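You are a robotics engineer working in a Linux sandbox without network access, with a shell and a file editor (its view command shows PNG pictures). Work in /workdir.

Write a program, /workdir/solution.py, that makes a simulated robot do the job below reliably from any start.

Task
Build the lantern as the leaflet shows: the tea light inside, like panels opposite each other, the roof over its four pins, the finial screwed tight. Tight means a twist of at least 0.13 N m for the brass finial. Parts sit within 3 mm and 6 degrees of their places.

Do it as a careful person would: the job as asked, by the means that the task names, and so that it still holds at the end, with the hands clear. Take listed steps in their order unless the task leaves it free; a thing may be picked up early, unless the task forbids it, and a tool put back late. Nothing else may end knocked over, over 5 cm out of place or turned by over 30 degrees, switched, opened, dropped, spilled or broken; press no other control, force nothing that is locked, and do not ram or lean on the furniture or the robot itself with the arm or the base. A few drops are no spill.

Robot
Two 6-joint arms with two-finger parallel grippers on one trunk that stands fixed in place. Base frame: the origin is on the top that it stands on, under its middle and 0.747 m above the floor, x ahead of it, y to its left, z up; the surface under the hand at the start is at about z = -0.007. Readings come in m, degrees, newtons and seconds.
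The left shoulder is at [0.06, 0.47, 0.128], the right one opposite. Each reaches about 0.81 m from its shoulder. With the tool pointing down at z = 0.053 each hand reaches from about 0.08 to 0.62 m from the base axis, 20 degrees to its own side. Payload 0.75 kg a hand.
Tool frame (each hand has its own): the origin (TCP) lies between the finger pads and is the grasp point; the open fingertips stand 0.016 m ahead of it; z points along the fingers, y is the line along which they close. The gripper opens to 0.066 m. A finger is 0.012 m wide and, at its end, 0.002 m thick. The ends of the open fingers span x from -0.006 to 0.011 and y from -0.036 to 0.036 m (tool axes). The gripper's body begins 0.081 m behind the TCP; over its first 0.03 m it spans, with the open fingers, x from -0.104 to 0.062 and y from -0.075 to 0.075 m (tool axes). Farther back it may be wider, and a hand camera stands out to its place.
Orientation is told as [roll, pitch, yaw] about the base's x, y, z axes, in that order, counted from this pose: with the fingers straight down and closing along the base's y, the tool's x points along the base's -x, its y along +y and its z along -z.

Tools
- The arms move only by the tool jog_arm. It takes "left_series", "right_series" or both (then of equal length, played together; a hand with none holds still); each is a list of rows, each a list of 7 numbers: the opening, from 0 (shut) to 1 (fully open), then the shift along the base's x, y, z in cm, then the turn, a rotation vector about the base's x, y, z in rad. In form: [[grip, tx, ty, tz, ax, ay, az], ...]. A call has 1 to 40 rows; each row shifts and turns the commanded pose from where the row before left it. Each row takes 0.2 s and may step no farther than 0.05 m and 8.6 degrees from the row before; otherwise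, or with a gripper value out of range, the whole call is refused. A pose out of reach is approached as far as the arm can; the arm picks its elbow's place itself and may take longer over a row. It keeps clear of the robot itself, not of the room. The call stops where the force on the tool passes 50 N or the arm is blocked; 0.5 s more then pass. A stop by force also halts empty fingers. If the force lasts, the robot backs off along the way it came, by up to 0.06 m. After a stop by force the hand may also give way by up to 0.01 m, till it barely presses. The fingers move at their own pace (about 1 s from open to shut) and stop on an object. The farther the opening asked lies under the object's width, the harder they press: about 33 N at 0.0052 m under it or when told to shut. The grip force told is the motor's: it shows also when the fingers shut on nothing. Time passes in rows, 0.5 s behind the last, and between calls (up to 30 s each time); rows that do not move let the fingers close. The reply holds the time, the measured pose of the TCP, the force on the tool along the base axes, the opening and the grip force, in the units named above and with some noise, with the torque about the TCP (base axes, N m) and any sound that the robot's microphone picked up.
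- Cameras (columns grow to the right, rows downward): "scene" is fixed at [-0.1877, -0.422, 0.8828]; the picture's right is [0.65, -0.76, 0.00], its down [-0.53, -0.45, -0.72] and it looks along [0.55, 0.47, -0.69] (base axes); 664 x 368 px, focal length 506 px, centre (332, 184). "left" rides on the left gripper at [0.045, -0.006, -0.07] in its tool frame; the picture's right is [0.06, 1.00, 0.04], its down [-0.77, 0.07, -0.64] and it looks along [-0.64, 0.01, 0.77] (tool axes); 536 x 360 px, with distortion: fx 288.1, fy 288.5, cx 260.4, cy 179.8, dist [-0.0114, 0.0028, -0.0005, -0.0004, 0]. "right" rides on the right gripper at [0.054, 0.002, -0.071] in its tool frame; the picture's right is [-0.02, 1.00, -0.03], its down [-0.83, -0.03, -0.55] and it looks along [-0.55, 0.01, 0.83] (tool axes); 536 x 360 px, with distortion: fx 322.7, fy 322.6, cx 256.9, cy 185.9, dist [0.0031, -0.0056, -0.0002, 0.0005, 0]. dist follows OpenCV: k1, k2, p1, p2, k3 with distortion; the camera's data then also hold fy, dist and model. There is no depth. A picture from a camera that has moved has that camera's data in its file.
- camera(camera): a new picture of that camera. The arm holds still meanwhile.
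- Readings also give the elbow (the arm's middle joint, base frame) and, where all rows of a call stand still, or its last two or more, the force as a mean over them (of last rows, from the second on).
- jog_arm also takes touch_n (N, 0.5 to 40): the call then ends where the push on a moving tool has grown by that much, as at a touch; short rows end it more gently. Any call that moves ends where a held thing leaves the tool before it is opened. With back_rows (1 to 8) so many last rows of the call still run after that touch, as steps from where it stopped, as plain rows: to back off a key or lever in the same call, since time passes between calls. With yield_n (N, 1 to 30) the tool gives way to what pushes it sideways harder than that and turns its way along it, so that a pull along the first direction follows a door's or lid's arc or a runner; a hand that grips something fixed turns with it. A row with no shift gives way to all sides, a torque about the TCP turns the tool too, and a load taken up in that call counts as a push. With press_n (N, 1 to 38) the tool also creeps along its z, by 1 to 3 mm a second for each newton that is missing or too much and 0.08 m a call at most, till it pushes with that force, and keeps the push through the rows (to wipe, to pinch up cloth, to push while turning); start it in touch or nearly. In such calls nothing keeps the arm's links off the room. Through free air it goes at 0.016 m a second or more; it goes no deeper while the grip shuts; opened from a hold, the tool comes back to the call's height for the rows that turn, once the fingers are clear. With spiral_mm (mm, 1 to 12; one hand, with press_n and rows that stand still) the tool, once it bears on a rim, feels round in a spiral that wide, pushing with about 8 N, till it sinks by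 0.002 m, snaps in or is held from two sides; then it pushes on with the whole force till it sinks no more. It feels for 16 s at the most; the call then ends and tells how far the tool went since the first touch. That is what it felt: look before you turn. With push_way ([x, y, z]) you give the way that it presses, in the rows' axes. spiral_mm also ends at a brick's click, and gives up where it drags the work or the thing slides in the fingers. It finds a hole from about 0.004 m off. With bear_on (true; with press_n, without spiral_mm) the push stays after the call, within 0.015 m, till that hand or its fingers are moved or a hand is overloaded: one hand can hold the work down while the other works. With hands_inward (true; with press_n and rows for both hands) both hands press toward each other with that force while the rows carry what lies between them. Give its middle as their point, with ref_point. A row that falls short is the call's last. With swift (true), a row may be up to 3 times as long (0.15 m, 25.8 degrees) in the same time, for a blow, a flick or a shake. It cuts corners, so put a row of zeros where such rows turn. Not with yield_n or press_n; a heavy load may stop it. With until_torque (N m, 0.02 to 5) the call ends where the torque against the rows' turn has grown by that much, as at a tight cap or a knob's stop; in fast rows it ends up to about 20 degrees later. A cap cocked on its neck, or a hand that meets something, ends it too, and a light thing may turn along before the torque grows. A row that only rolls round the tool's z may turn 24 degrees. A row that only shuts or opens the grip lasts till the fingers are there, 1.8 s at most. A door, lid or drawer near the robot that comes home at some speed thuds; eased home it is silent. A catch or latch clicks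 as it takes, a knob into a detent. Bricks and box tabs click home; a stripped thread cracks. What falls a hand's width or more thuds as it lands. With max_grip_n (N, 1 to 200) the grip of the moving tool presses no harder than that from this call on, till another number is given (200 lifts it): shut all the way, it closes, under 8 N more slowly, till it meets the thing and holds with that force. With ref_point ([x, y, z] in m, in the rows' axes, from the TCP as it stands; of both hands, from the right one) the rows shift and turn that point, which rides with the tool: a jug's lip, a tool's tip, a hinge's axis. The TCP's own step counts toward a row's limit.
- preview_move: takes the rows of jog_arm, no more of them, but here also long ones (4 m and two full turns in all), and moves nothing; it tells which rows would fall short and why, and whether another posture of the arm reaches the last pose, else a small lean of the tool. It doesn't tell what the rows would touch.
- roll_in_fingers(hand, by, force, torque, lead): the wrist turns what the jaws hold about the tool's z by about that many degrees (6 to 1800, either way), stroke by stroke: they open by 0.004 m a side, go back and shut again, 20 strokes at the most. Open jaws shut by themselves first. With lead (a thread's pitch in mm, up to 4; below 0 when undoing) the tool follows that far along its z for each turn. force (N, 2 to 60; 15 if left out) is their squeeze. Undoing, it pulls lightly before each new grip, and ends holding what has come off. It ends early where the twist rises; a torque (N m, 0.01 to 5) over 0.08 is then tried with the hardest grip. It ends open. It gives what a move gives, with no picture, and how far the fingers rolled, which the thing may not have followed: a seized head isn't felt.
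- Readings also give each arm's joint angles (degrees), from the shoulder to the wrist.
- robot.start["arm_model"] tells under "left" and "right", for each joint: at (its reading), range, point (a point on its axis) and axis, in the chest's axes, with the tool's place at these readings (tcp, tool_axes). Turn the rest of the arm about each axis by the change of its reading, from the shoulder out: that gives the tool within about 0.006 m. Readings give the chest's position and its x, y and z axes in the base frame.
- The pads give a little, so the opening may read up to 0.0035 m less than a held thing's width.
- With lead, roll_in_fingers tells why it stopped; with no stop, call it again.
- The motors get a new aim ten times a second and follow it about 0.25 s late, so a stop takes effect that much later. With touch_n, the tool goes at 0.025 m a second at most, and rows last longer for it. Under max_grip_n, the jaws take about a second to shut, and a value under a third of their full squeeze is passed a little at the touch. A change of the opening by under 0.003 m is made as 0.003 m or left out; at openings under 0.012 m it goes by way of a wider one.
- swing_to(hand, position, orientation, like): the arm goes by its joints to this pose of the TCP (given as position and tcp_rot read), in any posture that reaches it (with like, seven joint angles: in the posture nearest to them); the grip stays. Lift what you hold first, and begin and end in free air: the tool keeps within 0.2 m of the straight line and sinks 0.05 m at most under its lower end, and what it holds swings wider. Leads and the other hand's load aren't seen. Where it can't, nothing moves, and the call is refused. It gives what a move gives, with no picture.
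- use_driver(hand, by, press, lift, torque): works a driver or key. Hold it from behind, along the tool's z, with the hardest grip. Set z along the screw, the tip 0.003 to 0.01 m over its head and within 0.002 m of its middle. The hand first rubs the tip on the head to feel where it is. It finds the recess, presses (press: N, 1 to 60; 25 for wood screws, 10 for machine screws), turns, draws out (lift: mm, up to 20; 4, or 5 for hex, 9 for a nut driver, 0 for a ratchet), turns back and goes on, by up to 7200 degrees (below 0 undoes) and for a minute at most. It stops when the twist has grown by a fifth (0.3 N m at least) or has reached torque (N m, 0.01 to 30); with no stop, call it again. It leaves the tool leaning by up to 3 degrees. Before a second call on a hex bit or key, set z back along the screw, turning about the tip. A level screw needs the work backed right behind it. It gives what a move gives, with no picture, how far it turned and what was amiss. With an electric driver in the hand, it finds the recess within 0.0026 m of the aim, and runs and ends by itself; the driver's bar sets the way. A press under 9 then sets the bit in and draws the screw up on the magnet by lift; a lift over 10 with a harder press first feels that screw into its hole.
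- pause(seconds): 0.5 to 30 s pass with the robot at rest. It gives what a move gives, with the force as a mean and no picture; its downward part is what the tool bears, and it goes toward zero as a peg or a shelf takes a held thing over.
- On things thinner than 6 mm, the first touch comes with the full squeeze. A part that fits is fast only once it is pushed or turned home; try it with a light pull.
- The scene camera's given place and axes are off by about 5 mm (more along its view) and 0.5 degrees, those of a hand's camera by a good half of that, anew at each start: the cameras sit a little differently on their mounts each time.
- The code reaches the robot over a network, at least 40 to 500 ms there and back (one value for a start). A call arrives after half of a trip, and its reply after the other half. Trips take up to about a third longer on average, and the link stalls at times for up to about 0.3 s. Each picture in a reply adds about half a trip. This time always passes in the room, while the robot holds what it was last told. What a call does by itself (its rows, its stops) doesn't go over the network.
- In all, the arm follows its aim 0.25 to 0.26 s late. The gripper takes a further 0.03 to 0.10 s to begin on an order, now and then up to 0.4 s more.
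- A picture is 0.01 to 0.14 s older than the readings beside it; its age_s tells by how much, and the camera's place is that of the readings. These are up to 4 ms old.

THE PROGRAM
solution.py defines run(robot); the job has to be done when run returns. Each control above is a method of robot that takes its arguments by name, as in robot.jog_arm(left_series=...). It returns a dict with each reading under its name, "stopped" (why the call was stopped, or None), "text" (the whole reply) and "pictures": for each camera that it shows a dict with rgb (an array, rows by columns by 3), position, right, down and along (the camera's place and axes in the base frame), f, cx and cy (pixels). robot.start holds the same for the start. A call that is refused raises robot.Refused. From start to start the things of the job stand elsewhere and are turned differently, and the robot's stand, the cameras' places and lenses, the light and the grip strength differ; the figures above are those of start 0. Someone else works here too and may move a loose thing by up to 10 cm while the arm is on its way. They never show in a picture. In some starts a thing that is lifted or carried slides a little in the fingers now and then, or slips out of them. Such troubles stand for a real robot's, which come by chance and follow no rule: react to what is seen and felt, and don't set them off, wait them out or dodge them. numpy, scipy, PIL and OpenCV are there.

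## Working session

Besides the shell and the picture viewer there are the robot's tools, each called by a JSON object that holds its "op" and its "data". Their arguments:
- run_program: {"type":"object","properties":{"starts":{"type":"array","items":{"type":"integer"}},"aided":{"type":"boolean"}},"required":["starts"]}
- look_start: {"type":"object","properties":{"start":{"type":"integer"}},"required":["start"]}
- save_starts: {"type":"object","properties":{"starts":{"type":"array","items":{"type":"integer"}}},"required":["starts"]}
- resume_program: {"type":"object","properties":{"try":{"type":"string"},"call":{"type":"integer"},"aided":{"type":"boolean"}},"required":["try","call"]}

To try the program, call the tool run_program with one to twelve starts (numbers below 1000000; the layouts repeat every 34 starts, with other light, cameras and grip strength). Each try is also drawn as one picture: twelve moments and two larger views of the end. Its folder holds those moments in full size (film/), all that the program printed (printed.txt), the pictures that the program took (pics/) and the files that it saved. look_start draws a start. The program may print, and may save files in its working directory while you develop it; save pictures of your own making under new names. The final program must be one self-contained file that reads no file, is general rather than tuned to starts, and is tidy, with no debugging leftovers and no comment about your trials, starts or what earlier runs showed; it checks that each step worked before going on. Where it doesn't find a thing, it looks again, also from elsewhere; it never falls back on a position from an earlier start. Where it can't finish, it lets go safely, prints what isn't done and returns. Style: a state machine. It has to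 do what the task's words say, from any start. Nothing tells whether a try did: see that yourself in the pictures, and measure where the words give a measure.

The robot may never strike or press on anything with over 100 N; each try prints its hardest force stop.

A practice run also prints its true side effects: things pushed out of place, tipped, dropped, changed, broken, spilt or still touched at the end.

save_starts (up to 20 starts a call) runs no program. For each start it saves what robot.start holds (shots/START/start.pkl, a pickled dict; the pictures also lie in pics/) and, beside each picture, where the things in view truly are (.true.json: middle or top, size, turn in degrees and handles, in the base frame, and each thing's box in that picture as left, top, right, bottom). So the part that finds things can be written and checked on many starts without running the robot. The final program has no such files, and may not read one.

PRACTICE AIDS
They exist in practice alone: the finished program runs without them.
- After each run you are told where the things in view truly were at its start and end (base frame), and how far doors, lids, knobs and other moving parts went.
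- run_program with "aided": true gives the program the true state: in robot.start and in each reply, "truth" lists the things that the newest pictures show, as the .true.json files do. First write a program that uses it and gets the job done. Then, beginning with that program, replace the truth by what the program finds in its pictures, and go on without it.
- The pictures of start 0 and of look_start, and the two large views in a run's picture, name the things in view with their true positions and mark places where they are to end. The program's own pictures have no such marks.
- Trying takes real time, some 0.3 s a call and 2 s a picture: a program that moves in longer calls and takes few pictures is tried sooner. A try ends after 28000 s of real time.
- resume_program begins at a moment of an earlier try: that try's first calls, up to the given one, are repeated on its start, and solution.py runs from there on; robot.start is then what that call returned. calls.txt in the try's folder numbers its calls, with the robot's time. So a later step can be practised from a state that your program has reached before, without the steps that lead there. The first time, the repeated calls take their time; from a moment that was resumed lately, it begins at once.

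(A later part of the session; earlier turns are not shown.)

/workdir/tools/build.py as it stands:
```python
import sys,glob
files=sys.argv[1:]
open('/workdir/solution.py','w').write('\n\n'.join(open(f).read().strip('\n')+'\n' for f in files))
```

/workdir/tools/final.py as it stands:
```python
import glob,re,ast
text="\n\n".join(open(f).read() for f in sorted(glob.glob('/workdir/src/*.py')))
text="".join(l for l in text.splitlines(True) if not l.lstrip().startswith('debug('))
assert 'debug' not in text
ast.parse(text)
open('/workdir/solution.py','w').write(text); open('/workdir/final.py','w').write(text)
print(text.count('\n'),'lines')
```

```bash
cd /workdir && python3 tools/brief.py 044; python3 tools/judge.py 044; grep -n "^state" runs/044_start149376/debug.txt | head -30
```

```text
143194(L20) c787 t1745 pecks tea1  grips 18 -4..5 | slid:star@334(-2,3,-5d) put_down:finial@427 S12
149376(L14) c636 t1240 pecks  grips 9 -2..2 | S0
044_start143194 frame moved 0 tilt 0 | lig 1/0/0 fir 1/-1/0 fir 1/-1/0 sta 1/-1/0 sta 1/-1/0 roo 0/0/0 fin 0/0/0
044_start149376 frame moved 0 tilt 0 | lig 0/1/0 fir 1/0/0 fir 0/0/0 sta 0/0/0 sta 1/0/0 roo 0/1/0 fin 0/1/0
1:state calibrate  call 0 t 0
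2:state survey  call 60 t 93
10:state choose  call 93 t 157
11:state inspect tea light call 93 t 157
14:state pick tea light call 100 t 191
17:state lift tea light call 108 t 209
19:state carry tea light call 110 t 213
20:state measure tea light call 111 t 218
23:state line_up tea light call 118 t 242
27:state enter tea light call 120 t 244
31:state sink tea light call 123 t 247
32:state release tea light call 123 t 247
33:state check tea light call 125 t 250
36:state choose tea light call 132 t 278
37:state inspect fir call 132 t 278
40:state pick fir call 140 t 298
43:state lift fir call 146 t 314
45:state carry fir call 148 t 317
46:state measure fir call 150 t 328
49:state line_up fir call 157 t 343
53:state enter fir call 159 t 347
58:state sink fir call 165 t 353
62:state sink fir call 167 t 354
66:state sink fir call 169 t 356
70:state sink fir call 171 t 358
74:state sink fir call 173 t 360
78:state sink fir call 177 t 364
82:state sink fir call 179 t 366
86:state sink fir call 181 t 368
87:state release fir call 181 t 368
```

```bash
cd /workdir && echo "FIRST='regrip'" > /tmp/first_regrip.py && python3 tools/resume.py 044_start149376 118 /tmp/first_regrip.py && grep -n "^FIRST" solution.py; cat runs/043_start149376/printed.txt | head -30
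```

```text
line_up
2288:FIRST='regrip'
enter: the tea light has swung in the fingers
regrip: the left arm was stopped: stopped in row 12 (left hand): the force on the tool passed its limit at 50 N (the readings are from after the stop) (hand on the other arm); the commanded pose is now the measured one
regrip: the left arm was stopped: stopped in row 11 (left hand): the force on the tool passed its limit at 51 N (the readings are from after the stop) (hand on the other arm); the commanded pose is now the measured one
regrip: the left arm was stopped: stopped in row 11 (left hand): the force on the tool passed its limit at 54 N (the readings are from after the stop) (hand on the other arm); the commanded pose is now the measured one
regrip: the left arm was stopped: stopped in row 2 (left hand): the force on the tool passed its limit at 51 N (the readings are from after the stop) (hand on the other arm); the commanded pose is now the measured one
lift: the fingers missed the tea light
choose: the tea light is nowhere to be seen
choose: the tea light is nowhere to be seen
choose: the tea light is nowhere to be seen
Not done: the tea light is not in its place; the fir is not in its place; the fir is not in its place; the star is not in its place; the star is not in its place; the roof is not in its place; the finial is not in its place; the finial is not tight.
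```

{"op": "resume_program", "data": {"try": "044_start149376", "call": 118, "aided": true}}

```text
start 149376: the program ran to its end; ended at 1352 s after 555 calls; force stops 0; side effects: none; picture: runs/045_start149376/film.png
truly, at the start (base frame, m): battery tea light middle [0.308, -0.041, 0.026], turned 110.0 degrees; fir panel middle [0.259, 0.375, 0.056], turned 87.0 degrees; fir panel middle [0.406, 0.244, 0.056], turned 96.0 degrees; star panel middle [0.294, 0.238, 0.056], turned -86.0 degrees; star panel middle [0.393, 0.382, 0.056], turned -79.0 degrees; lantern roof middle [0.435, -0.223, 0.029], turned 8.0 degrees; brass finial middle [0.244, 0.014, 0.021], turned 144.0 degrees; lantern frame middle [0.359, 0.071, 0.069], turned -86.0 degrees; lantern board middle [0.359, 0.071, 0.009], turned -86.0 degrees; lantern leaflet middle [0.618, 0.088, 0.132], turned -87.0 degrees
truly, at the end (base frame, m): fir panel middle [0.312, 0.068, 0.072], turned 93.0 degrees; fir panel middle [0.406, 0.074, 0.072], turned -87.0 degrees; star panel middle [0.361, 0.024, 0.072], turned 3.0 degrees; star panel middle [0.356, 0.117, 0.072], turned 3.0 degrees; lantern roof middle [0.359, 0.071, 0.142], turned -177.0 degrees; brass finial middle [0.359, 0.071, 0.172], turned -171.0 degrees; brass candle cup middle [0.3, -0.464, 0.023], turned -85.0 degrees; brass candle cup middle [0.369, -0.458, 0.023], turned -85.0 degrees; brass candle cup middle [0.351, -0.557, 0.023], turned -79.0 degrees; brass candle cup middle [0.397, -0.513, 0.023], turned -132.0 degrees; beeswax candle middle [0.475, -0.393, 0.05], turned -93.0 degrees; beeswax candle middle [0.478, -0.444, 0.05], turned -96.0 degrees; beeswax candle middle [0.486, -0.546, 0.05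], turned -66.0 degrees; advent ring middle [0.417, -0.723, 0.021], turned -85.0 degrees; lantern frame middle [0.359, 0.071, 0.069], turned -87.0 degrees; advent board middle [0.42, -0.724, 0.012], turned -86.0 degrees
The lantern is built.
```

```bash
cd /workdir && python3 tools/brief.py 045; python3 tools/judge.py 045; head -30 runs/045_start149376/debug.txt; sed -n 100,195p src/f_world.py
```

```text
149376(L14) c672 t1347 pecks  grips 9 -2..1 | regrip:tea light@118 regrip:tea light@135 S0
045_start149376 frame moved 0 tilt 0 | lig 1/1/0 fir 1/0/0 fir 1/0/0 sta 0/0/0 sta 1/0/0 roo 0/1/0 fin 0/1/0
state _restore  call 118 t 0
state regrip tea light call 118 t 0
state lift tea light call 125 t 260
gripped 35.20 [-1.2 1.3 -4.4]
state carry tea light call 127 t 264
state measure tea light call 128 t 268
anchor 0.87 [929, 977, 834] [0.1 0.0 0.1 -0.1 0.2 0.8]
hold 0.91 190 [1.6 0.2 4.7 -0.9 29.5 1.3]
slid [-2.1 -0.2 -4.7] [0.0 -1.7 -0.1] inf 0.00
state regrip tea light call 135 t 289
state lift tea light call 142 t 310
gripped 34.90 [0.2 -1.4 1.0]
state carry tea light call 144 t 314
state measure tea light call 145 t 318
anchor 0.86 [968, 815, 814] [-0.0 0.1 0.1 -0.1 0.2 0.0]
hold 0.90 210 [-1.2 0.3 -1.5 -5.5 38.2 0.5]
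state line_up tea light call 152 t 341
squared [-0.4 0.5 13.9 -0.0 3.9 -2.8]
anchor 0.88 [661] [0.1 0.2 -0.0 0.1 -0.0 -0.2]
hold 0.90 78 [0.6 -0.1 0.5 0.2 -7.7 -0.0]
state enter tea light call 154 t 343
above [0.2 0.0 7.2 -0.1 4.4 -3.1]
anchor 0.89 [636] [0.0 0.1 -0.0 0.2 0.0 -0.2]
hold 0.75 77 [-0.0 0.0 0.4 0.1 -12.2 -0.1]
pecked 2.23 [0.8 0.2 2.1 -0.2 3.9 -2.9] [0.6 -1.7 3.1]
state sink tea light call 157 t 346
state release tea light call 157 t 346
state check tea light call 159 t 350
anchor 0.84 [951, 1024, 1128] [-0.1 -0.4 0.1 -0.2 -0.2 -0.2]
check 0.78 335 [0.5 0.4 0.5 1.8 6.4 -0.1]
        """Postures that lead from a cramped one to where there is more room."""
        steps = [np.r_[0.012 * way, 0.06 * tilt]
                 for way in (X, -X, Y, -Y, Z, unit(Z - X)) for tilt in (0 * X, X, -X, Y, -Y)]
        way = [q]
        while len(way) < 9 and self.clearance(way[-1])[0] < berth:
            tool = self.arm.tool_at(way[-1])
            near = [self.arm.joints_for(stepped(tool, step[:3], step[3:]), 0.008) for step in steps]
            way.append(max([way[-1], *(q for q in near if q is not None)], key=lambda q: self.clearance(q)[0]))
        return way[1:]

    def detours(self, start, goal):
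        yield []
        for height in (0.05, 0.11):
            yield [self.raised((start + goal) / 2, height)]
            yield [self.raised(start, height), self.raised(goal, height)]
        for height in (0.04, 0.1):
            yield [self.raised(start, height), self.raised((start + goal) / 2, 0.16), self.raised(goal, height)]
            yield [self.raised(start, height), self.arm.home, self.raised(goal, height)]

    def ways(self, start, goal, berth):
        yield from self.detours(start, goal)
        out, back = self.way_out(start, berth), self.way_out(goal, berth)
        start, goal = [start, *out][-1], [goal, *back][-1]
        for vias in itertools.chain(self.detours(start, goal) if out or back else (), self.rambles(start, goal)):
            yield [*out, *vias, *back[::-1]]

    def rambles(self, start, goal):
        chance = np.random.default_rng(0)
        for _ in range(30):
            middle = self.raised((start + goal + self.arm.home) / 3 + chance.normal(0, 0.3, 6), 0.05)
            if self.arm.model.margin(middle) > 3 and middle[4] > 0.3 and middle[2] > 0.4:
                yield [self.raised(start, chance.uniform(0, 0.1)), middle, self.raised(goal, chance.uniform(0, 0.1))]

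    def route(self, goal, berth=0.03):
        """Postures that lead to a goal, with the full berth except near ends that have less; or None."""
        if self.clearance(goal)[0] < 0:
            return None
        start = self.arm.q
        ends = np.array([self.clearance(start), self.clearance(goal)]) - 0.004
        best, chosen = -np.inf, None
        for vias in self.ways(start, goal, berth):
            path = self.arm.through([start, *vias, goal], 0.015)
            spare = np.inf
            for k, q in enumerate(path):
                free, growth = self.clearance(q), np.outer([k + 1, len(path) - 1 - k], [0.002, 0.004])
                least = (ends + 0.15 * growth - 0.002)[:, 0].min(initial=berth / 2)
                wanted = (ends + growth).min(0, initial=berth)
                spare = min(spare, *((free - wanted) * [1, 0.01])) if free[0] > least else -np.inf
                if spare <= best:
                    break
            if spare > best:
                best, chosen = spare, [start, *vias, goal]
            if best >= 0:
                break
        return chosen


def block(outline, low, high, place=np.eye(4)):
    shape = Shape(None)
    shape.solid(outline, low, high)
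    return Thing("fixture", shape, place)


def trunk(arms):
    shoulders = [block(circle(55), -180, 55, pose(arm.model.shoulder)) for arm in arms]
    return [block(circle(65), -50, 40), block(circle(40, centre=(-10, 0)), -50, 900), *shoulders]


def unseen_table():
    """Everything that might stand on the table, as one block, and the leaflet behind it."""
    return [block(box(120, 900, -1200, 1200), -50, 135), block(box(-400, 900, -1200, 1200), -50, 10),
            block(box(520, 900, -1200, 400), -50, 275)]


def stands(board, scale):
    return [block((box(-10, 10, -52, 52) + middle) * scale, 0, 11, board)
            for middle in itertools.product((-53, 72), (168, 302))]


def furniture(board, scale):
    """The table, the mat, the leaflet and the neighbouring job, placed from the frame."""
    upright = board @ pose(axes=about(X, 90))
    return [block(box(-900, 900, -1500, 1500), -60, -MAT_HEIGHT, board),
            block(square(1) * MAT * scale, -MAT_HEIGHT, -2.5, board),
            block([(152, -9), (400, -9), (400, 270), (262, 270)], -330, 285, upright),
            block([(110, -9), (400, -9), (400, 270), (220, 270)], 500, 1200, upright),
            block(box(-30, 200, -1200, -415), -9, 100, board),
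            block(box(-170, 200, -1200, -415), -9, 40, board),
            block(box(400, 900, -1500, 1500), -9, 1500, board)]


def halo(thing):
    """The space into which someone may have moved a loose thing."""
    corners = carry(thing.place, np.vstack(thing.shape.corners)) / MM
    (x0, y0, _), (x1, y1, top) = corners.min(0) - 90, corners.max(0) + [90, 90, -12]
    return block(box(x0, x1, y0, y1), -300, top)
```

```bash
cd /workdir && grep -n "def travel" -A45 src/g_sight.py | head -110; grep -n "stopped" -B8 -A12 src/e_arm.py | head -90
```

```text
51:    def travel(self, arm, q):
52-        if not self.try_travel(arm, q):
53-            raise Trouble(f"no free way for the {arm.side} arm")
54-
55-    def park(self, arm):
56-        if np.abs(arm.q - arm.home).max() > 0.1:
57-            self.travel(arm, arm.home)
58-
59-    def bearing(self, arm, point):
60-        return heading(point - arm.model.shoulder)
61-
62-    def viewpoints(self, arm, target, count, yaws, dips, ranges, rolls, berth=0.04, slack=0.025):
63-        """Free postures that look at a target, drawn from the given spans."""
64-        room, found = self.room(arm), []
65-        for _ in range(40 * count):
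66-            values = [self.chance.uniform(*span) for span in (yaws, dips, ranges, rolls)]
67-            q = arm.joints_for(view_pose(arm, target, *values), slack)
68-            if q is not None and q[4] > 0.45 and q[2] < 2.6 and room.clearance(q).min() > berth:
69-                found.append(q)
70-                if len(found) == count:
71-                    break
72-        return found
73-
74-    def search_frame(self, picture):
75-        """The best match of the frame anywhere in front of the robot, in one picture."""
76-        fits, picture.doubt = [], spread_of(0.01, 3)
77-        for x, y in itertools.product((0.24, 0.33, 0.42), (-0.12, -0.02, 0.08, 0.18)):
78-            fit = Fit(FRAME, pose((x, y, 0.004)), spread_of((0.05, 0.05, 0.005), (0.1, 0.1, 10)), [picture])
79-            fits.append(fit.slide(70, (-10, 0, 10)).hug((14, 10, 7, 5, 3)).sharpen())
80-        best = max(fits, key=lambda fit: fit.support * min(fit.count, 600))
81-        return best if best.support > 0.55 and best.count > 400 else None
82-
83-    def find_frame(self):
84-        for y, arm in itertools.product((0.03, -0.08, 0.14), self.arms):
85-            target = np.array([0.33, y, 0.05])
86-            self.park(self.other(arm))
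87-            bearing = self.bearing(arm, target)
88-            for q in self.viewpoints(arm, target, 1, (bearing - 10, bearing + 10), (50, 58), (0.32, 0.36), (0, 0)):
89-                self.travel(arm, q)
90-                fit = self.search_frame(arm.look())
91-                if fit:
92-                    place = fit.place
93-                    return pose((*place[:2, 3], 0.004), about(Z, wrap(heading(place[:3, 0]), 90)))
94-        raise Trouble("the frame is nowhere to be seen")
95-
96-    def calibrate_arm(self, arm, calibration):
80-        self.mount = self.told_mount
81-        self.home = self.model.solve(pose((0.27, 0.42 * self.sign, 0.27), hand_axes(-15 * self.sign, 10)))
82-
83-    def read(self, reply):
84-        self.q = self.model.polish(read_joints(reply, self.side), read_pose(reply, self.side))
85-        self.gap = reply[self.side + "_finger_gap"]
86-        self.force = np.array(reply[self.side + "_wrist_force"])
87-        self.torque = np.array(reply[self.side + "_wrist_torque"])
88:        self.stopped = reply["stopped"]
89-        if self.load:
90-            self.load.place = self.tool @ self.hold
91-
92-    def bends(self, q, errors):
93-        return errors[:6] + np.r_[0, errors[6:10], 0] * self.model.weight_torques(q)
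94-
95-    def stand(self, errors):
96-        foot = self.model.points[0]
97-        return pose(foot + errors[18:21], turn([*errors[10:12], 0])) @ pose(-foot)
98-
99-    def tool_at(self, q, errors=None):
100-        errors = self.errors if errors is None else errors
--
161-        return self.rows_for(*gap_between(self.servo.command, self.model.forward(q - self.servo.sag(q) + lead)))
162-
163-    def still(self, count):
164-        return [[self.grip, 0, 0, 0, 0, 0, 0]] * count
165-
166-    def send(self, rows, **options):
167-        for first in range(0, len(rows), 40):
168-            self.read(self.robot.jog_arm(**{self.side + "_series": rows[first:first + 40]}, **options))
169:            if self.stopped:
170-                self.servo.restart(self.q)
171:                raise Trouble(f"the {self.side} arm was stopped: {self.stopped}")
172-
173-    def rest(self, count=1, **options):
174-        self.send(self.still(count), **options)
175-
176-    def follow(self, path, free=True):
177-        """Go through a list of joint angles, one row each, aiming past each joint's friction."""
178-        rows, before, servo = [], self.q, self.servo
179-        for q in path:
180-            moving = np.abs(q - before) > np.where(np.sign(q - before) * servo.lead > 0.8 * FRICTION, 0, 0.002)
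181-            lead = np.where(moving, np.sign(q - before) * FRICTION, servo.lead)
182-            if np.abs(lead - servo.lead).max() > 0.006 and not (free and rows):
183-                rows += self.rows_to(before, 0.1 * servo.lead + 0.9 * lead)
```

```bash
cd /workdir && python3 tools/final.py && grep -c -i "truth\|debug\|pickle\|open(" solution.py; python3 -c "
for n in [324336,351480,223627,602792,757244,699158,230192,204411,771465,221375,429007,334907,26059,404430,464303,186953,164380,295963,74628,371782,337779,673965]: print(n,n%34,end='; ')"
```

```text
2261 lines
0
324336 10; 351480 22; 223627 9; 602792 6; 757244 30; 699158 16; 230192 12; 204411 3; 771465 5; 221375 1; 429007 29; 334907 7; 26059 15; 404430 0; 464303 33; 186953 21; 164380 24; 295963 27; 74628 32; 371782 26; 337779 23; 673965 17; 
```

{"op": "run_program", "data": {"starts": [324336,351480,223627,602792,757244,699158,230192,204411,771465,221375]}}

```text
start 324336: the simulator could not run this start; take another

start 351480: the program ran to its end; ended at 1409 s after 750 calls; force stops 0; side effects: none; picture: runs/046_start351480/film.png
truly, at the start (base frame, m): battery tea light middle [0.284, -0.144, 0.022], turned 0.0 degrees; fir panel middle [0.457, 0.268, 0.053], turned 89.0 degrees; fir panel middle [0.413, 0.145, 0.053], turned 75.0 degrees; star panel middle [0.333, 0.276, 0.053], turned 85.0 degrees; star panel middle [0.31, 0.141, 0.053], turned 87.0 degrees; lantern roof middle [0.413, -0.25, 0.025], turned 5.0 degrees; brass finial middle [0.166, -0.149, 0.005], turned 170.0 degrees; lantern frame middle [0.356, -0.033, 0.066], turned -93.0 degrees; lantern board middle [0.356, -0.033, 0.005], turned -93.0 degrees; lantern leaflet middle [0.625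, -0.054, 0.128], turned -94.0 degrees
truly, at the end (base frame, m): fir panel middle [0.309, -0.03, 0.068], turned 87.0 degrees; star panel middle [0.359, 0.014, 0.068], turned 177.0 degrees; star panel middle [0.354, -0.08, 0.068], turned -3.0 degrees; lantern roof middle [0.356, -0.033, 0.139], turned 87.0 degrees; brass finial middle [0.356, -0.033, 0.169], turned -117.0 degrees; beeswax candle middle [0.36, -0.56, 0.047], turned -69.0 degrees; brass candle cup middle [0.259, -0.567, 0.021], turned -106.0 degrees; beeswax candle middle [0.423, -0.557, 0.047], turned -48.0 degrees; beeswax candle middle [0.39, -0.613, 0.047], turned -94.0 degrees; brass candle cup middle [0.188, -0.6, 0.021], turned -126.0 degrees; brass candle cup middle [0.316, -0.631, 0.021], turned -133.0 degrees; beeswax candle middle [0.388, -0.665, 0.047], turned -96.0 degrees; brass candle cup middle [0.188, -0.678, 0.021], turned -69.0 degrees
The lantern is built.

start 223627: the program ran to its end; ended at 1319 s after 645 calls; force stops 0; side effects: none; picture: runs/046_start223627/film.png
truly, at the start (base frame, m): battery tea light middle [0.318, -0.152, 0.02], turned -91.0 degrees; fir panel middle [0.329, 0.119, 0.049], turned 87.0 degrees; fir panel middle [0.43, 0.132, 0.049], turned 81.0 degrees; star panel middle [0.318, 0.245, 0.049], turned 95.0 degrees; star panel middle [0.455, 0.238, 0.049], turned 87.0 degrees; lantern roof middle [0.384, -0.279, 0.023], turned -134.0 degrees; brass finial middle [0.245, -0.126, 0.016], turned -137.0 degrees; lantern frame middle [0.372, -0.045, 0.061], turned -93.0 degrees; lantern board middle [0.372, -0.045, 0.005], turned -93.0 degrees; lantern leaflet middle [0.644, 0.01, 0.128], turned -91.0 degrees; beeswax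 candle middle [0.394, -0.49, 0.049], turned -109.0 degrees
truly, at the end (base frame, m): battery tea light middle [0.373, -0.045, 0.035], turned -130.0 degrees; fir panel middle [0.416, -0.047, 0.064], turned 87.0 degrees; fir panel middle [0.328, -0.042, 0.064], turned 87.0 degrees; star panel middle [0.374, -0.001, 0.064], turned 177.0 degrees; star panel middle [0.369, -0.089, 0.064], turned 177.0 degrees; lantern roof middle [0.372, -0.045, 0.13], turned -94.0 degrees; brass finial middle [0.372, -0.045, 0.159], turned 80.0 degrees; beeswax candle middle [0.394, -0.49, 0.049], turned -109.0 degrees; brass candle cup middle [0.22, -0.522, 0.02], turned -82.0 degrees; brass candle cup middle [0.331, -0.517, 0.02], turned -141.0 degrees; beeswax candle middle [0.389, -0.545, 0.049], turned -130.0 degrees; beeswax candle middle [0.402, -0.6, 0.049], turned -59.0 degrees; brass candle cup middle [0.281, -0.627, 0.02], turned -65.0 degrees; beeswax candle middle [0.393, -0.653, 0.049], turned -71.0 degrees; brass candle cup middle [0.247, -0.691, 0.02], turned -119.0 degrees
The lantern is built.

start 602792: the program ran to its end; ended at 1469 s after 862 calls; force stops 0; side effects: none; picture: runs/046_start602792/film.png
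truly, at the start (base frame, m): battery tea light middle [0.288, -0.18, 0.024], turned 56.0 degrees; fir panel middle [0.408, 0.308, 0.055], turned 91.0 degrees; fir panel middle [0.278, 0.306, 0.055], turned -89.0 degrees; star panel middle [0.383, 0.162, 0.055], turned -88.0 degrees; star panel middle [0.28, 0.172, 0.055], turned 91.0 degrees; lantern roof middle [0.447, -0.333, 0.027], turned 145.0 degrees; brass finial middle [0.255, -0.272, 0.019], turned 140.0 degrees; lantern frame middle [0.338, -0.002, 0.068], turned -89.0 degrees; lantern board middle [0.338, -0.002, 0.007], turned -89.0 degrees; lantern leaflet middle [0.607, 0.017, 0.129], turned -91.0 degrees; brass candle cup middle [0.327, -0.473, 0.021], turned -122.0 degrees; beeswax candle middle [0.386, -0.491, 0.049], turned -86.0 degrees
truly, at the end (base frame, m): star panel middle [0.34, -0.049, 0.071], turned 1.0 degrees; lantern roof middle [0.339, -0.002, 0.143], turned -90.0 degrees; brass finial middle [0.339, -0.002, 0.173], turned -178.0 degrees; beeswax candle middle [0.386, -0.491, 0.049], turned -86.0 degrees; brass candle cup middle [0.327, -0.473, 0.021], turned -122.0 degrees; beeswax candle middle [0.435, -0.463, 0.049], turned -99.0 degrees; brass candle cup middle [0.267, -0.567, 0.021], turned -49.0 degrees; brass candle cup middle [0.339, -0.566, 0.021], turned -43.0 degrees; beeswax candle middle [0.48, -0.538, 0.049], turned -73.0 degrees; brass candle cup middle [0.281, -0.646, 0.021], turned -60.0 degrees; beeswax candle middle [0.439, -0.62, 0.049], turned -88.0 degrees
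The lantern is built.

start 757244: the program ran to its end; ended at 1561 s after 846 calls; force stops 0; side effects: none; picture: runs/046_start757244/film.png
truly, at the start (base frame, m): battery tea light middle [0.292, -0.297, 0.025], turned 155.0 degrees; fir panel middle [0.401, 0.335, 0.056], turned 92.0 degrees; fir panel middle [0.406, 0.201, 0.056], turned 92.0 degrees; star panel middle [0.272, 0.331, 0.056], turned 92.0 degrees; star panel middle [0.276, 0.196, 0.056], turned 92.0 degrees; lantern roof middle [0.382, -0.256, 0.028], turned -76.0 degrees; brass finial middle [0.246, -0.12, 0.02], turned 46.0 degrees; lantern frame middle [0.337, 0.024, 0.069], turned -88.0 degrees; lantern board middle [0.337, 0.024, 0.008], turned -88.0 degrees; lantern leaflet middle [0.602, 0.033, 0.13], turned -88.0 degrees; beeswax candle middle [0.433, -0.444, 0.049], turned -99.0 degrees
truly, at the end (base frame, m): fir panel middle [0.29, 0.021, 0.071], turned 92.0 degrees; star panel middle [0.336, 0.071, 0.071], turned 2.0 degrees; star panel middle [0.34, -0.025, 0.071], turned 2.0 degrees; lantern roof middle [0.338, 0.023, 0.143], turned -178.0 degrees; brass finial middle [0.338, 0.023, 0.174], turned -159.0 degrees; brass candle cup middle [0.266, -0.506, 0.021], turned -88.0 degrees; brass candle cup middle [0.334, -0.504, 0.021], turned -88.0 degrees; beeswax candle middle [0.433, -0.444, 0.049], turned -99.0 degrees; beeswax candle middle [0.435, -0.497, 0.049], turned -91.0 degrees; brass candle cup middle [0.268, -0.592, 0.021], turned -88.0 degrees; beeswax candle middle [0.437, -0.55, 0.049], turned -86.0 degrees; brass candle cup middle [0.34, -0.59, 0.021], turned -88.0 degrees; beeswax candle middle [0.44, -0.602, 0.049], turned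 -84.0 degrees
enter: the tea light has swung in the fingers
The lantern is built.

start 699158: the program ran to its end; ended at 1347 s after 755 calls; force stops 0; side effects: none; picture: runs/046_start699158/film.png
truly, at the start (base frame, m): battery tea light middle [0.322, -0.305, 0.023], turned 68.0 degrees; fir panel middle [0.338, 0.268, 0.052], turned -96.0 degrees; fir panel middle [0.432, 0.142, 0.052], turned 83.0 degrees; star panel middle [0.471, 0.26, 0.052], turned -95.0 degrees; star panel middle [0.324, 0.144, 0.052], turned 84.0 degrees; lantern roof middle [0.449, -0.331, 0.026], turned -45.0 degrees; brass finial middle [0.264, -0.17, 0.019], turned 153.0 degrees; lantern frame middle [0.357, -0.023, 0.065], turned -96.0 degrees; lantern board middle [0.357, -0.023, 0.008], turned -96.0 degrees; lantern leaflet middle [0.638, 0.058, 0.13], turned -98.0 degrees; beeswax candle middle [0.423, -0.488, 0.05], turned -129.0 degrees; brass candle cup middle [0.338, -0.503, 0.023], turned -69.0 degrees; brass candle cup middle [0.2, -0.501, 0.023], turned -81.0 degrees
truly, at the end (base frame, m): battery tea light middle [0.358, -0.022, 0.038], turned 121.0 degrees; fir panel middle [0.313, -0.017, 0.067], turned 83.0 degrees; star panel middle [0.363, 0.021, 0.067], turned -7.0 degrees; star panel middle [0.352, -0.067, 0.067], turned -7.0 degrees; lantern roof middle [0.357, -0.023, 0.134], turned -7.0 degrees; brass finial middle [0.357, -0.023, 0.162], turned 123.0 degrees; brass candle cup middle [0.2, -0.501, 0.023], turned -81.0 degrees; brass candle cup middle [0.338, -0.503, 0.023], turned -69.0 degrees; beeswax candle middle [0.423, -0.488, 0.05], turned -129.0 degrees; beeswax candle middle [0.391, -0.544, 0.05], turned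 -107.0 degrees; brass candle cup middle [0.26, -0.595, 0.023], turned -131.0 degrees; beeswax candle middle [0.342, -0.627, 0.05], turned -115.0 degrees; beeswax candle middle [0.419, -0.644, 0.05], turned -129.0 degrees; brass candle cup middle [0.192, -0.658, 0.023], turned -117.0 degrees
The lantern is built.

start 230192: the program ran to its end; ended at 1466 s after 671 calls; force stops 0; side effects: none; picture: runs/046_start230192/film.png
truly, at the start (base frame, m): battery tea light middle [0.344, -0.231, 0.019], turned -171.0 degrees; fir panel middle [0.393, 0.363, 0.049], turned 87.0 degrees; fir panel middle [0.427, 0.249, 0.049], turned 95.0 degrees; star panel middle [0.291, 0.366, 0.049], turned 95.0 degrees; star panel middle [0.32, 0.233, 0.049], turned 91.0 degrees; lantern roof middle [0.473, -0.217, 0.022], turned -85.0 degrees; brass finial middle [0.232, -0.092, 0.004], turned -99.0 degrees; lantern frame middle [0.371, 0.076, 0.062], turned -85.0 degrees; lantern board middle [0.371, 0.076, 0.003], turned -85.0 degrees; beeswax candle middle [0.453, -0.364, 0.045], turned -76.0 degrees; brass candle cup middle [0.321, -0.398, 0.017], turned -124.0 degrees; lantern leaflet middle [0.629, 0.121, 0.125], turned -83.0 degrees; brass candle cup middle [0.452, -0.418, 0.017], turned -130.0 degrees
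truly, at the end (base frame, m): fir panel middle [0.326, 0.07, 0.064], turned 95.0 degrees; star panel middle [0.368, 0.12, 0.064], turned -175.0 degrees; star panel middle [0.375, 0.028, 0.064], turned -175.0 degrees; lantern roof middle [0.371, 0.074, 0.133], turned 4.0 degrees; brass finial middle [0.371, 0.074, 0.162], turned 87.0 degrees; brass candle cup middle [0.321, -0.398, 0.017], turned -124.0 degrees; brass candle cup middle [0.316, -0.545, 0.017], turned -55.0 degrees; beeswax candle middle [0.453, -0.364, 0.045], turned -76.0 degrees; brass candle cup middle [0.452, -0.418, 0.017], turned -130.0 degrees; brass candle cup middle [0.441, -0.548, 0.017], turned -78.0 degrees; beeswax candle middle [0.535, -0.381, 0.045], turned -141.0 degrees; beeswax candle middle [0.52, -0.533, 0.045], turned -80.0 degrees; beeswax candle middle [0.547, -0.536, 0.045], turned -135.0 degrees; advent ring middle [0.462, -0.716, 0.015], turned -85.0 degrees; lantern frame middle [0.371, 0.074, 0.062], turned -85.0 degrees; advent board middle [0.458, -0.718, 0.006], turned -84.0 degrees
The lantern is built.

start 204411: the program ran to its end; ended at 1281 s after 680 calls; force stops 0; side effects: none; picture: runs/046_start204411/film.png
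truly, at the start (base frame, m): battery tea light middle [0.265, -0.081, 0.017], turned 128.0 degrees; fir panel middle [0.298, 0.327, 0.047], turned 98.0 degrees; fir panel middle [0.406, 0.338, 0.047], turned 92.0 degrees; star panel middle [0.399, 0.203, 0.047], turned 91.0 degrees; star panel middle [0.286, 0.203, 0.047], turned 92.0 degrees; lantern roof middle [0.383, -0.205, 0.02], turned -12.0 degrees; brass finial middle [0.272, -0.233, 0.012], turned 128.0 degrees; lantern frame middle [0.346, 0.036, 0.06], turned -88.0 degrees; lantern board middle [0.346, 0.036, 0.0], turned -88.0 degrees; lantern leaflet middle [0.613, 0.057, 0.123], turned -90.0 degrees; beeswax candle middle [0.477, -0.435, 0.045], turned -101.0 degrees; brass candle cup middle [0.325, -0.464, 0.015], turned -66.0 degrees; brass candle cup middle [0.245, -0.469, 0.018], turned -10.0 degrees; beeswax candle middle [0.409, -0.497, 0.045], turned -95.0 degrees
truly, at the end (base frame, m): fir panel middle [0.3, 0.034, 0.062], turned 92.0 degrees; lantern roof middle [0.346, 0.036, 0.132], turned -89.0 degrees; brass finial middle [0.346, 0.036, 0.161], turned -50.0 degrees; brass candle cup middle [0.245, -0.469, 0.018], turned -10.0 degrees; brass candle cup middle [0.325, -0.464, 0.015], turned -66.0 degrees; beeswax candle middle [0.409, -0.497, 0.045], turned -95.0 degrees; brass candle cup middle [0.385, -0.547, 0.015], turned -51.0 degrees; beeswax candle middle [0.477, -0.435, 0.045], turned -101.0 degrees; beeswax candle middle [0.479, -0.489, 0.045], turned -105.0 degrees; brass candle cup middle [0.255, -0.622, 0.015], turned -75.0 degrees; beeswax candle middle [0.48, -0.618, 0.045], turned -87.0 degrees; advent ring middle [0.38, -0.765, 0.014], turned -86.0 degrees; advent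 board middle [0.381, -0.761, 0.004], turned -88.0 degrees
The lantern is built.

start 771465: the program ran to its end; ended at 1537 s after 861 calls; force stops 0; side effects: none; picture: runs/046_start771465/film.png
truly, at the start (base frame, m): battery tea light middle [0.274, -0.194, 0.021], turned 117.0 degrees; fir panel middle [0.397, 0.284, 0.051], turned 95.0 degrees; fir panel middle [0.409, 0.153, 0.051], turned 95.0 degrees; star panel middle [0.251, 0.259, 0.051], turned 89.0 degrees; star panel middle [0.283, 0.141, 0.051], turned 95.0 degrees; lantern roof middle [0.441, -0.304, 0.024], turned -37.0 degrees; brass finial middle [0.218, 0.077, 0.016], turned 159.0 degrees; lantern frame middle [0.352, -0.024, 0.064], turned -85.0 degrees; lantern board middle [0.352, -0.024, 0.004], turned -85.0 degrees; lantern leaflet middle [0.621, 0.015, 0.127], turned -84.0 degrees; beeswax candle middle [0.446, -0.45, 0.048], turned -67.0 degrees; beeswax candle middle [0.45, -0.511, 0.048], turned -41.0 degrees
truly, at the end (base frame, m): battery tea light middle [0.353, -0.024, 0.036], turned -179.0 degrees; fir panel middle [0.306, -0.028, 0.067], turned 95.0 degrees; star panel middle [0.349, 0.023, 0.067], turned 5.0 degrees; star panel middle [0.356, -0.07, 0.067], turned 5.0 degrees; lantern roof middle [0.352, -0.024, 0.137], turned -176.0 degrees; brass finial middle [0.352, -0.024, 0.167], turned 124.0 degrees; beeswax candle middle [0.446, -0.45, 0.048], turned -67.0 degrees; brass candle cup middle [0.351, -0.549, 0.019], turned -52.0 degrees; brass candle cup middle [0.275, -0.578, 0.019], turned -63.0 degrees; beeswax candle middle [0.45, -0.511, 0.048], turned -41.0 degrees; beeswax candle middle [0.459, -0.57, 0.048], turned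 -122.0 degrees; brass candle cup middle [0.296, -0.65, 0.019], turned -44.0 degrees; brass candle cup middle [0.369, -0.638, 0.019], turned -115.0 degrees; beeswax candle middle [0.475, -0.682, 0.048], turned -79.0 degrees
inspect: the tea light is not where it was
carry: the right arm was stopped: stopped in row 3 (right hand): the held thing left the tool; the commanded pose is now the measured one
The lantern is built.

start 221375: the program ran to its end; ended at 1504 s after 814 calls; force stops 0; side effects: none; picture: runs/046_start221375/film.png
truly, at the start (base frame, m): battery tea light middle [0.276, -0.294, 0.022], turned 76.0 degrees; fir panel middle [0.468, 0.31, 0.052], turned -93.0 degrees; fir panel middle [0.441, 0.177, 0.052], turned 83.0 degrees; star panel middle [0.344, 0.317, 0.052], turned 87.0 degrees; star panel middle [0.336, 0.188, 0.052], turned 87.0 degrees; lantern roof middle [0.426, -0.22, 0.025], turned 13.0 degrees; brass finial middle [0.269, 0.069, 0.017], turned 11.0 degrees; lantern frame middle [0.379, 0.017, 0.065], turned -93.0 degrees; lantern board middle [0.379, 0.017, 0.006], turned -93.0 degrees; lantern leaflet middle [0.649, 0.037, 0.128], turned -96.0 degrees; brass candle cup middle [0.256, -0.441, 0.022], turned -60.0 degrees; brass candle cup middle [0.321, -0.453, 0.022], turned -74.0 degrees; beeswax candle middle [0.381, -0.483, 0.05], turned -124.0 degrees
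truly, at the end (base frame, m): battery tea light middle [0.381, 0.014, 0.037], turned 96.0 degrees; fir panel middle [0.335, 0.017, 0.067], turned 87.0 degrees; star panel middle [0.383, 0.061, 0.067], turned -3.0 degrees; star panel middle [0.378, -0.031, 0.067], turned -3.0 degrees; lantern roof middle [0.381, 0.015, 0.136], turned -4.0 degrees; brass finial middle [0.381, 0.015, 0.165], turned -61.0 degrees; brass candle cup middle [0.256, -0.441, 0.022], turned -60.0 degrees; beeswax candle middle [0.381, -0.483, 0.05], turned -124.0 degrees; brass candle cup middle [0.321, -0.453, 0.022], turned -74.0 degrees; brass candle cup middle [0.269, -0.508, 0.022], turned -97.0 degrees; beeswax candle middle [0.434, -0.497, 0.05], turned -104.0 degrees; beeswax candle middle [0.39, -0.585, 0.05], turned -141.0 degrees; beeswax candle middle [0.432, -0.551, 0.05], turned -107.0 degrees; brass candle cup middle [0.327, -0.594, 0.022], turned -95.0 degrees; advent ring middle [0.336, -0.778, 0.02], turned -94.0 degrees
The lantern is built.
```

```bash
cd /workdir; ls runs/046_start602792 runs/046_start602792/film; ls runs/046_start602792/pics | tail -8; ls runs/046_start324336 2>&1 | head; cat tools/pics.py
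```

```text
runs/046_start602792:
calls.txt
film
film.png
pics
printed.txt
solution.py

runs/046_start602792/film:
00_0s.png
01_39s.png
02_99s.png
03_145s.png
04_224s.png
05_317s.png
06_506s.png
07_698s.png
08_874s.png
09_1024s.png
10_1266s.png
11_1469s.png
897_right.json
897_right.png
916_left.json
916_left.png
918_left.json
918_left.png
920_left.json
920_left.png
ls: cannot access 'runs/046_start324336': No such file or directory
"""pics.py run first last [scale]: the program's pictures between two call numbers, with fits drawn"""
exec(open('/workdir/tools/common.py').read())
L=load(sys.argv[1]); B,Ps=replay(L); num={}; c=0
for i,x in enumerate(L):
    c=x[1]['call'] if x[1].get('tag')=='resumed' else c+(x[0] not in('note','start')); num[i]=c
fits={}
for n,k,r in L:
    if n=='note' and 'fit' in k:
        for told,seen in k['fit']['seen']: fits.setdefault(told.tobytes(),[]).append((SHAPES[k['fit']['kind']].moved(np.eye(4),B.scale),seen,(255,255,0)))
Q=[P for P in Ps if int(sys.argv[2])<=num[P.index]<=int(sys.argv[3])]; k=float(sys.argv[4]) if len(sys.argv)>4 else 1
mont([draw(P,fits.get(P.told.tobytes(),[]),k) for P in Q],min(len(Q),int(1700/536/k)),'/workdir/view/a.png',1,[f'{num[P.index]} {P.arm.side}' for P in Q])
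```

{"op": "look_start", "data": {"start": 324336}}

```text
start 324336: the simulator could not run this start; take another
```

```bash
cd /workdir && cat > tools/ends.py <<'E'
"""ends.py OUT RUNDIR...: the last film frame and the last three hand pictures of each try"""
import sys,glob,cv2,numpy as np,os
rows=[]
for d in sys.argv[2:]:
    pics=sorted(glob.glob(d+'/pics/*.png'),key=lambda p:int(os.path.basename(p).split('_')[0]))[-3:]
    ims=[cv2.imread(p) for p in [sorted(glob.glob(d+'/film/*.png'))[-1],*pics]]
    ims=[cv2.resize(i,(480,322),interpolation=cv2.INTER_AREA) for i in ims]
    cv2.putText(ims[0],d.split('start')[-1],(6,24),0,0.8,(0,255,255),2)
    rows.append(np.hstack(ims))
cv2.imwrite(sys.argv[1],np.vstack(rows))
E
python3 tools/ends.py view/ends_a.png runs/046_start{351480,223627,602792,757244,699158}; python3 tools/ends.py view/ends_b.png runs/046_start{230192,204411,771465,221375}
```

```text
(no output)
```

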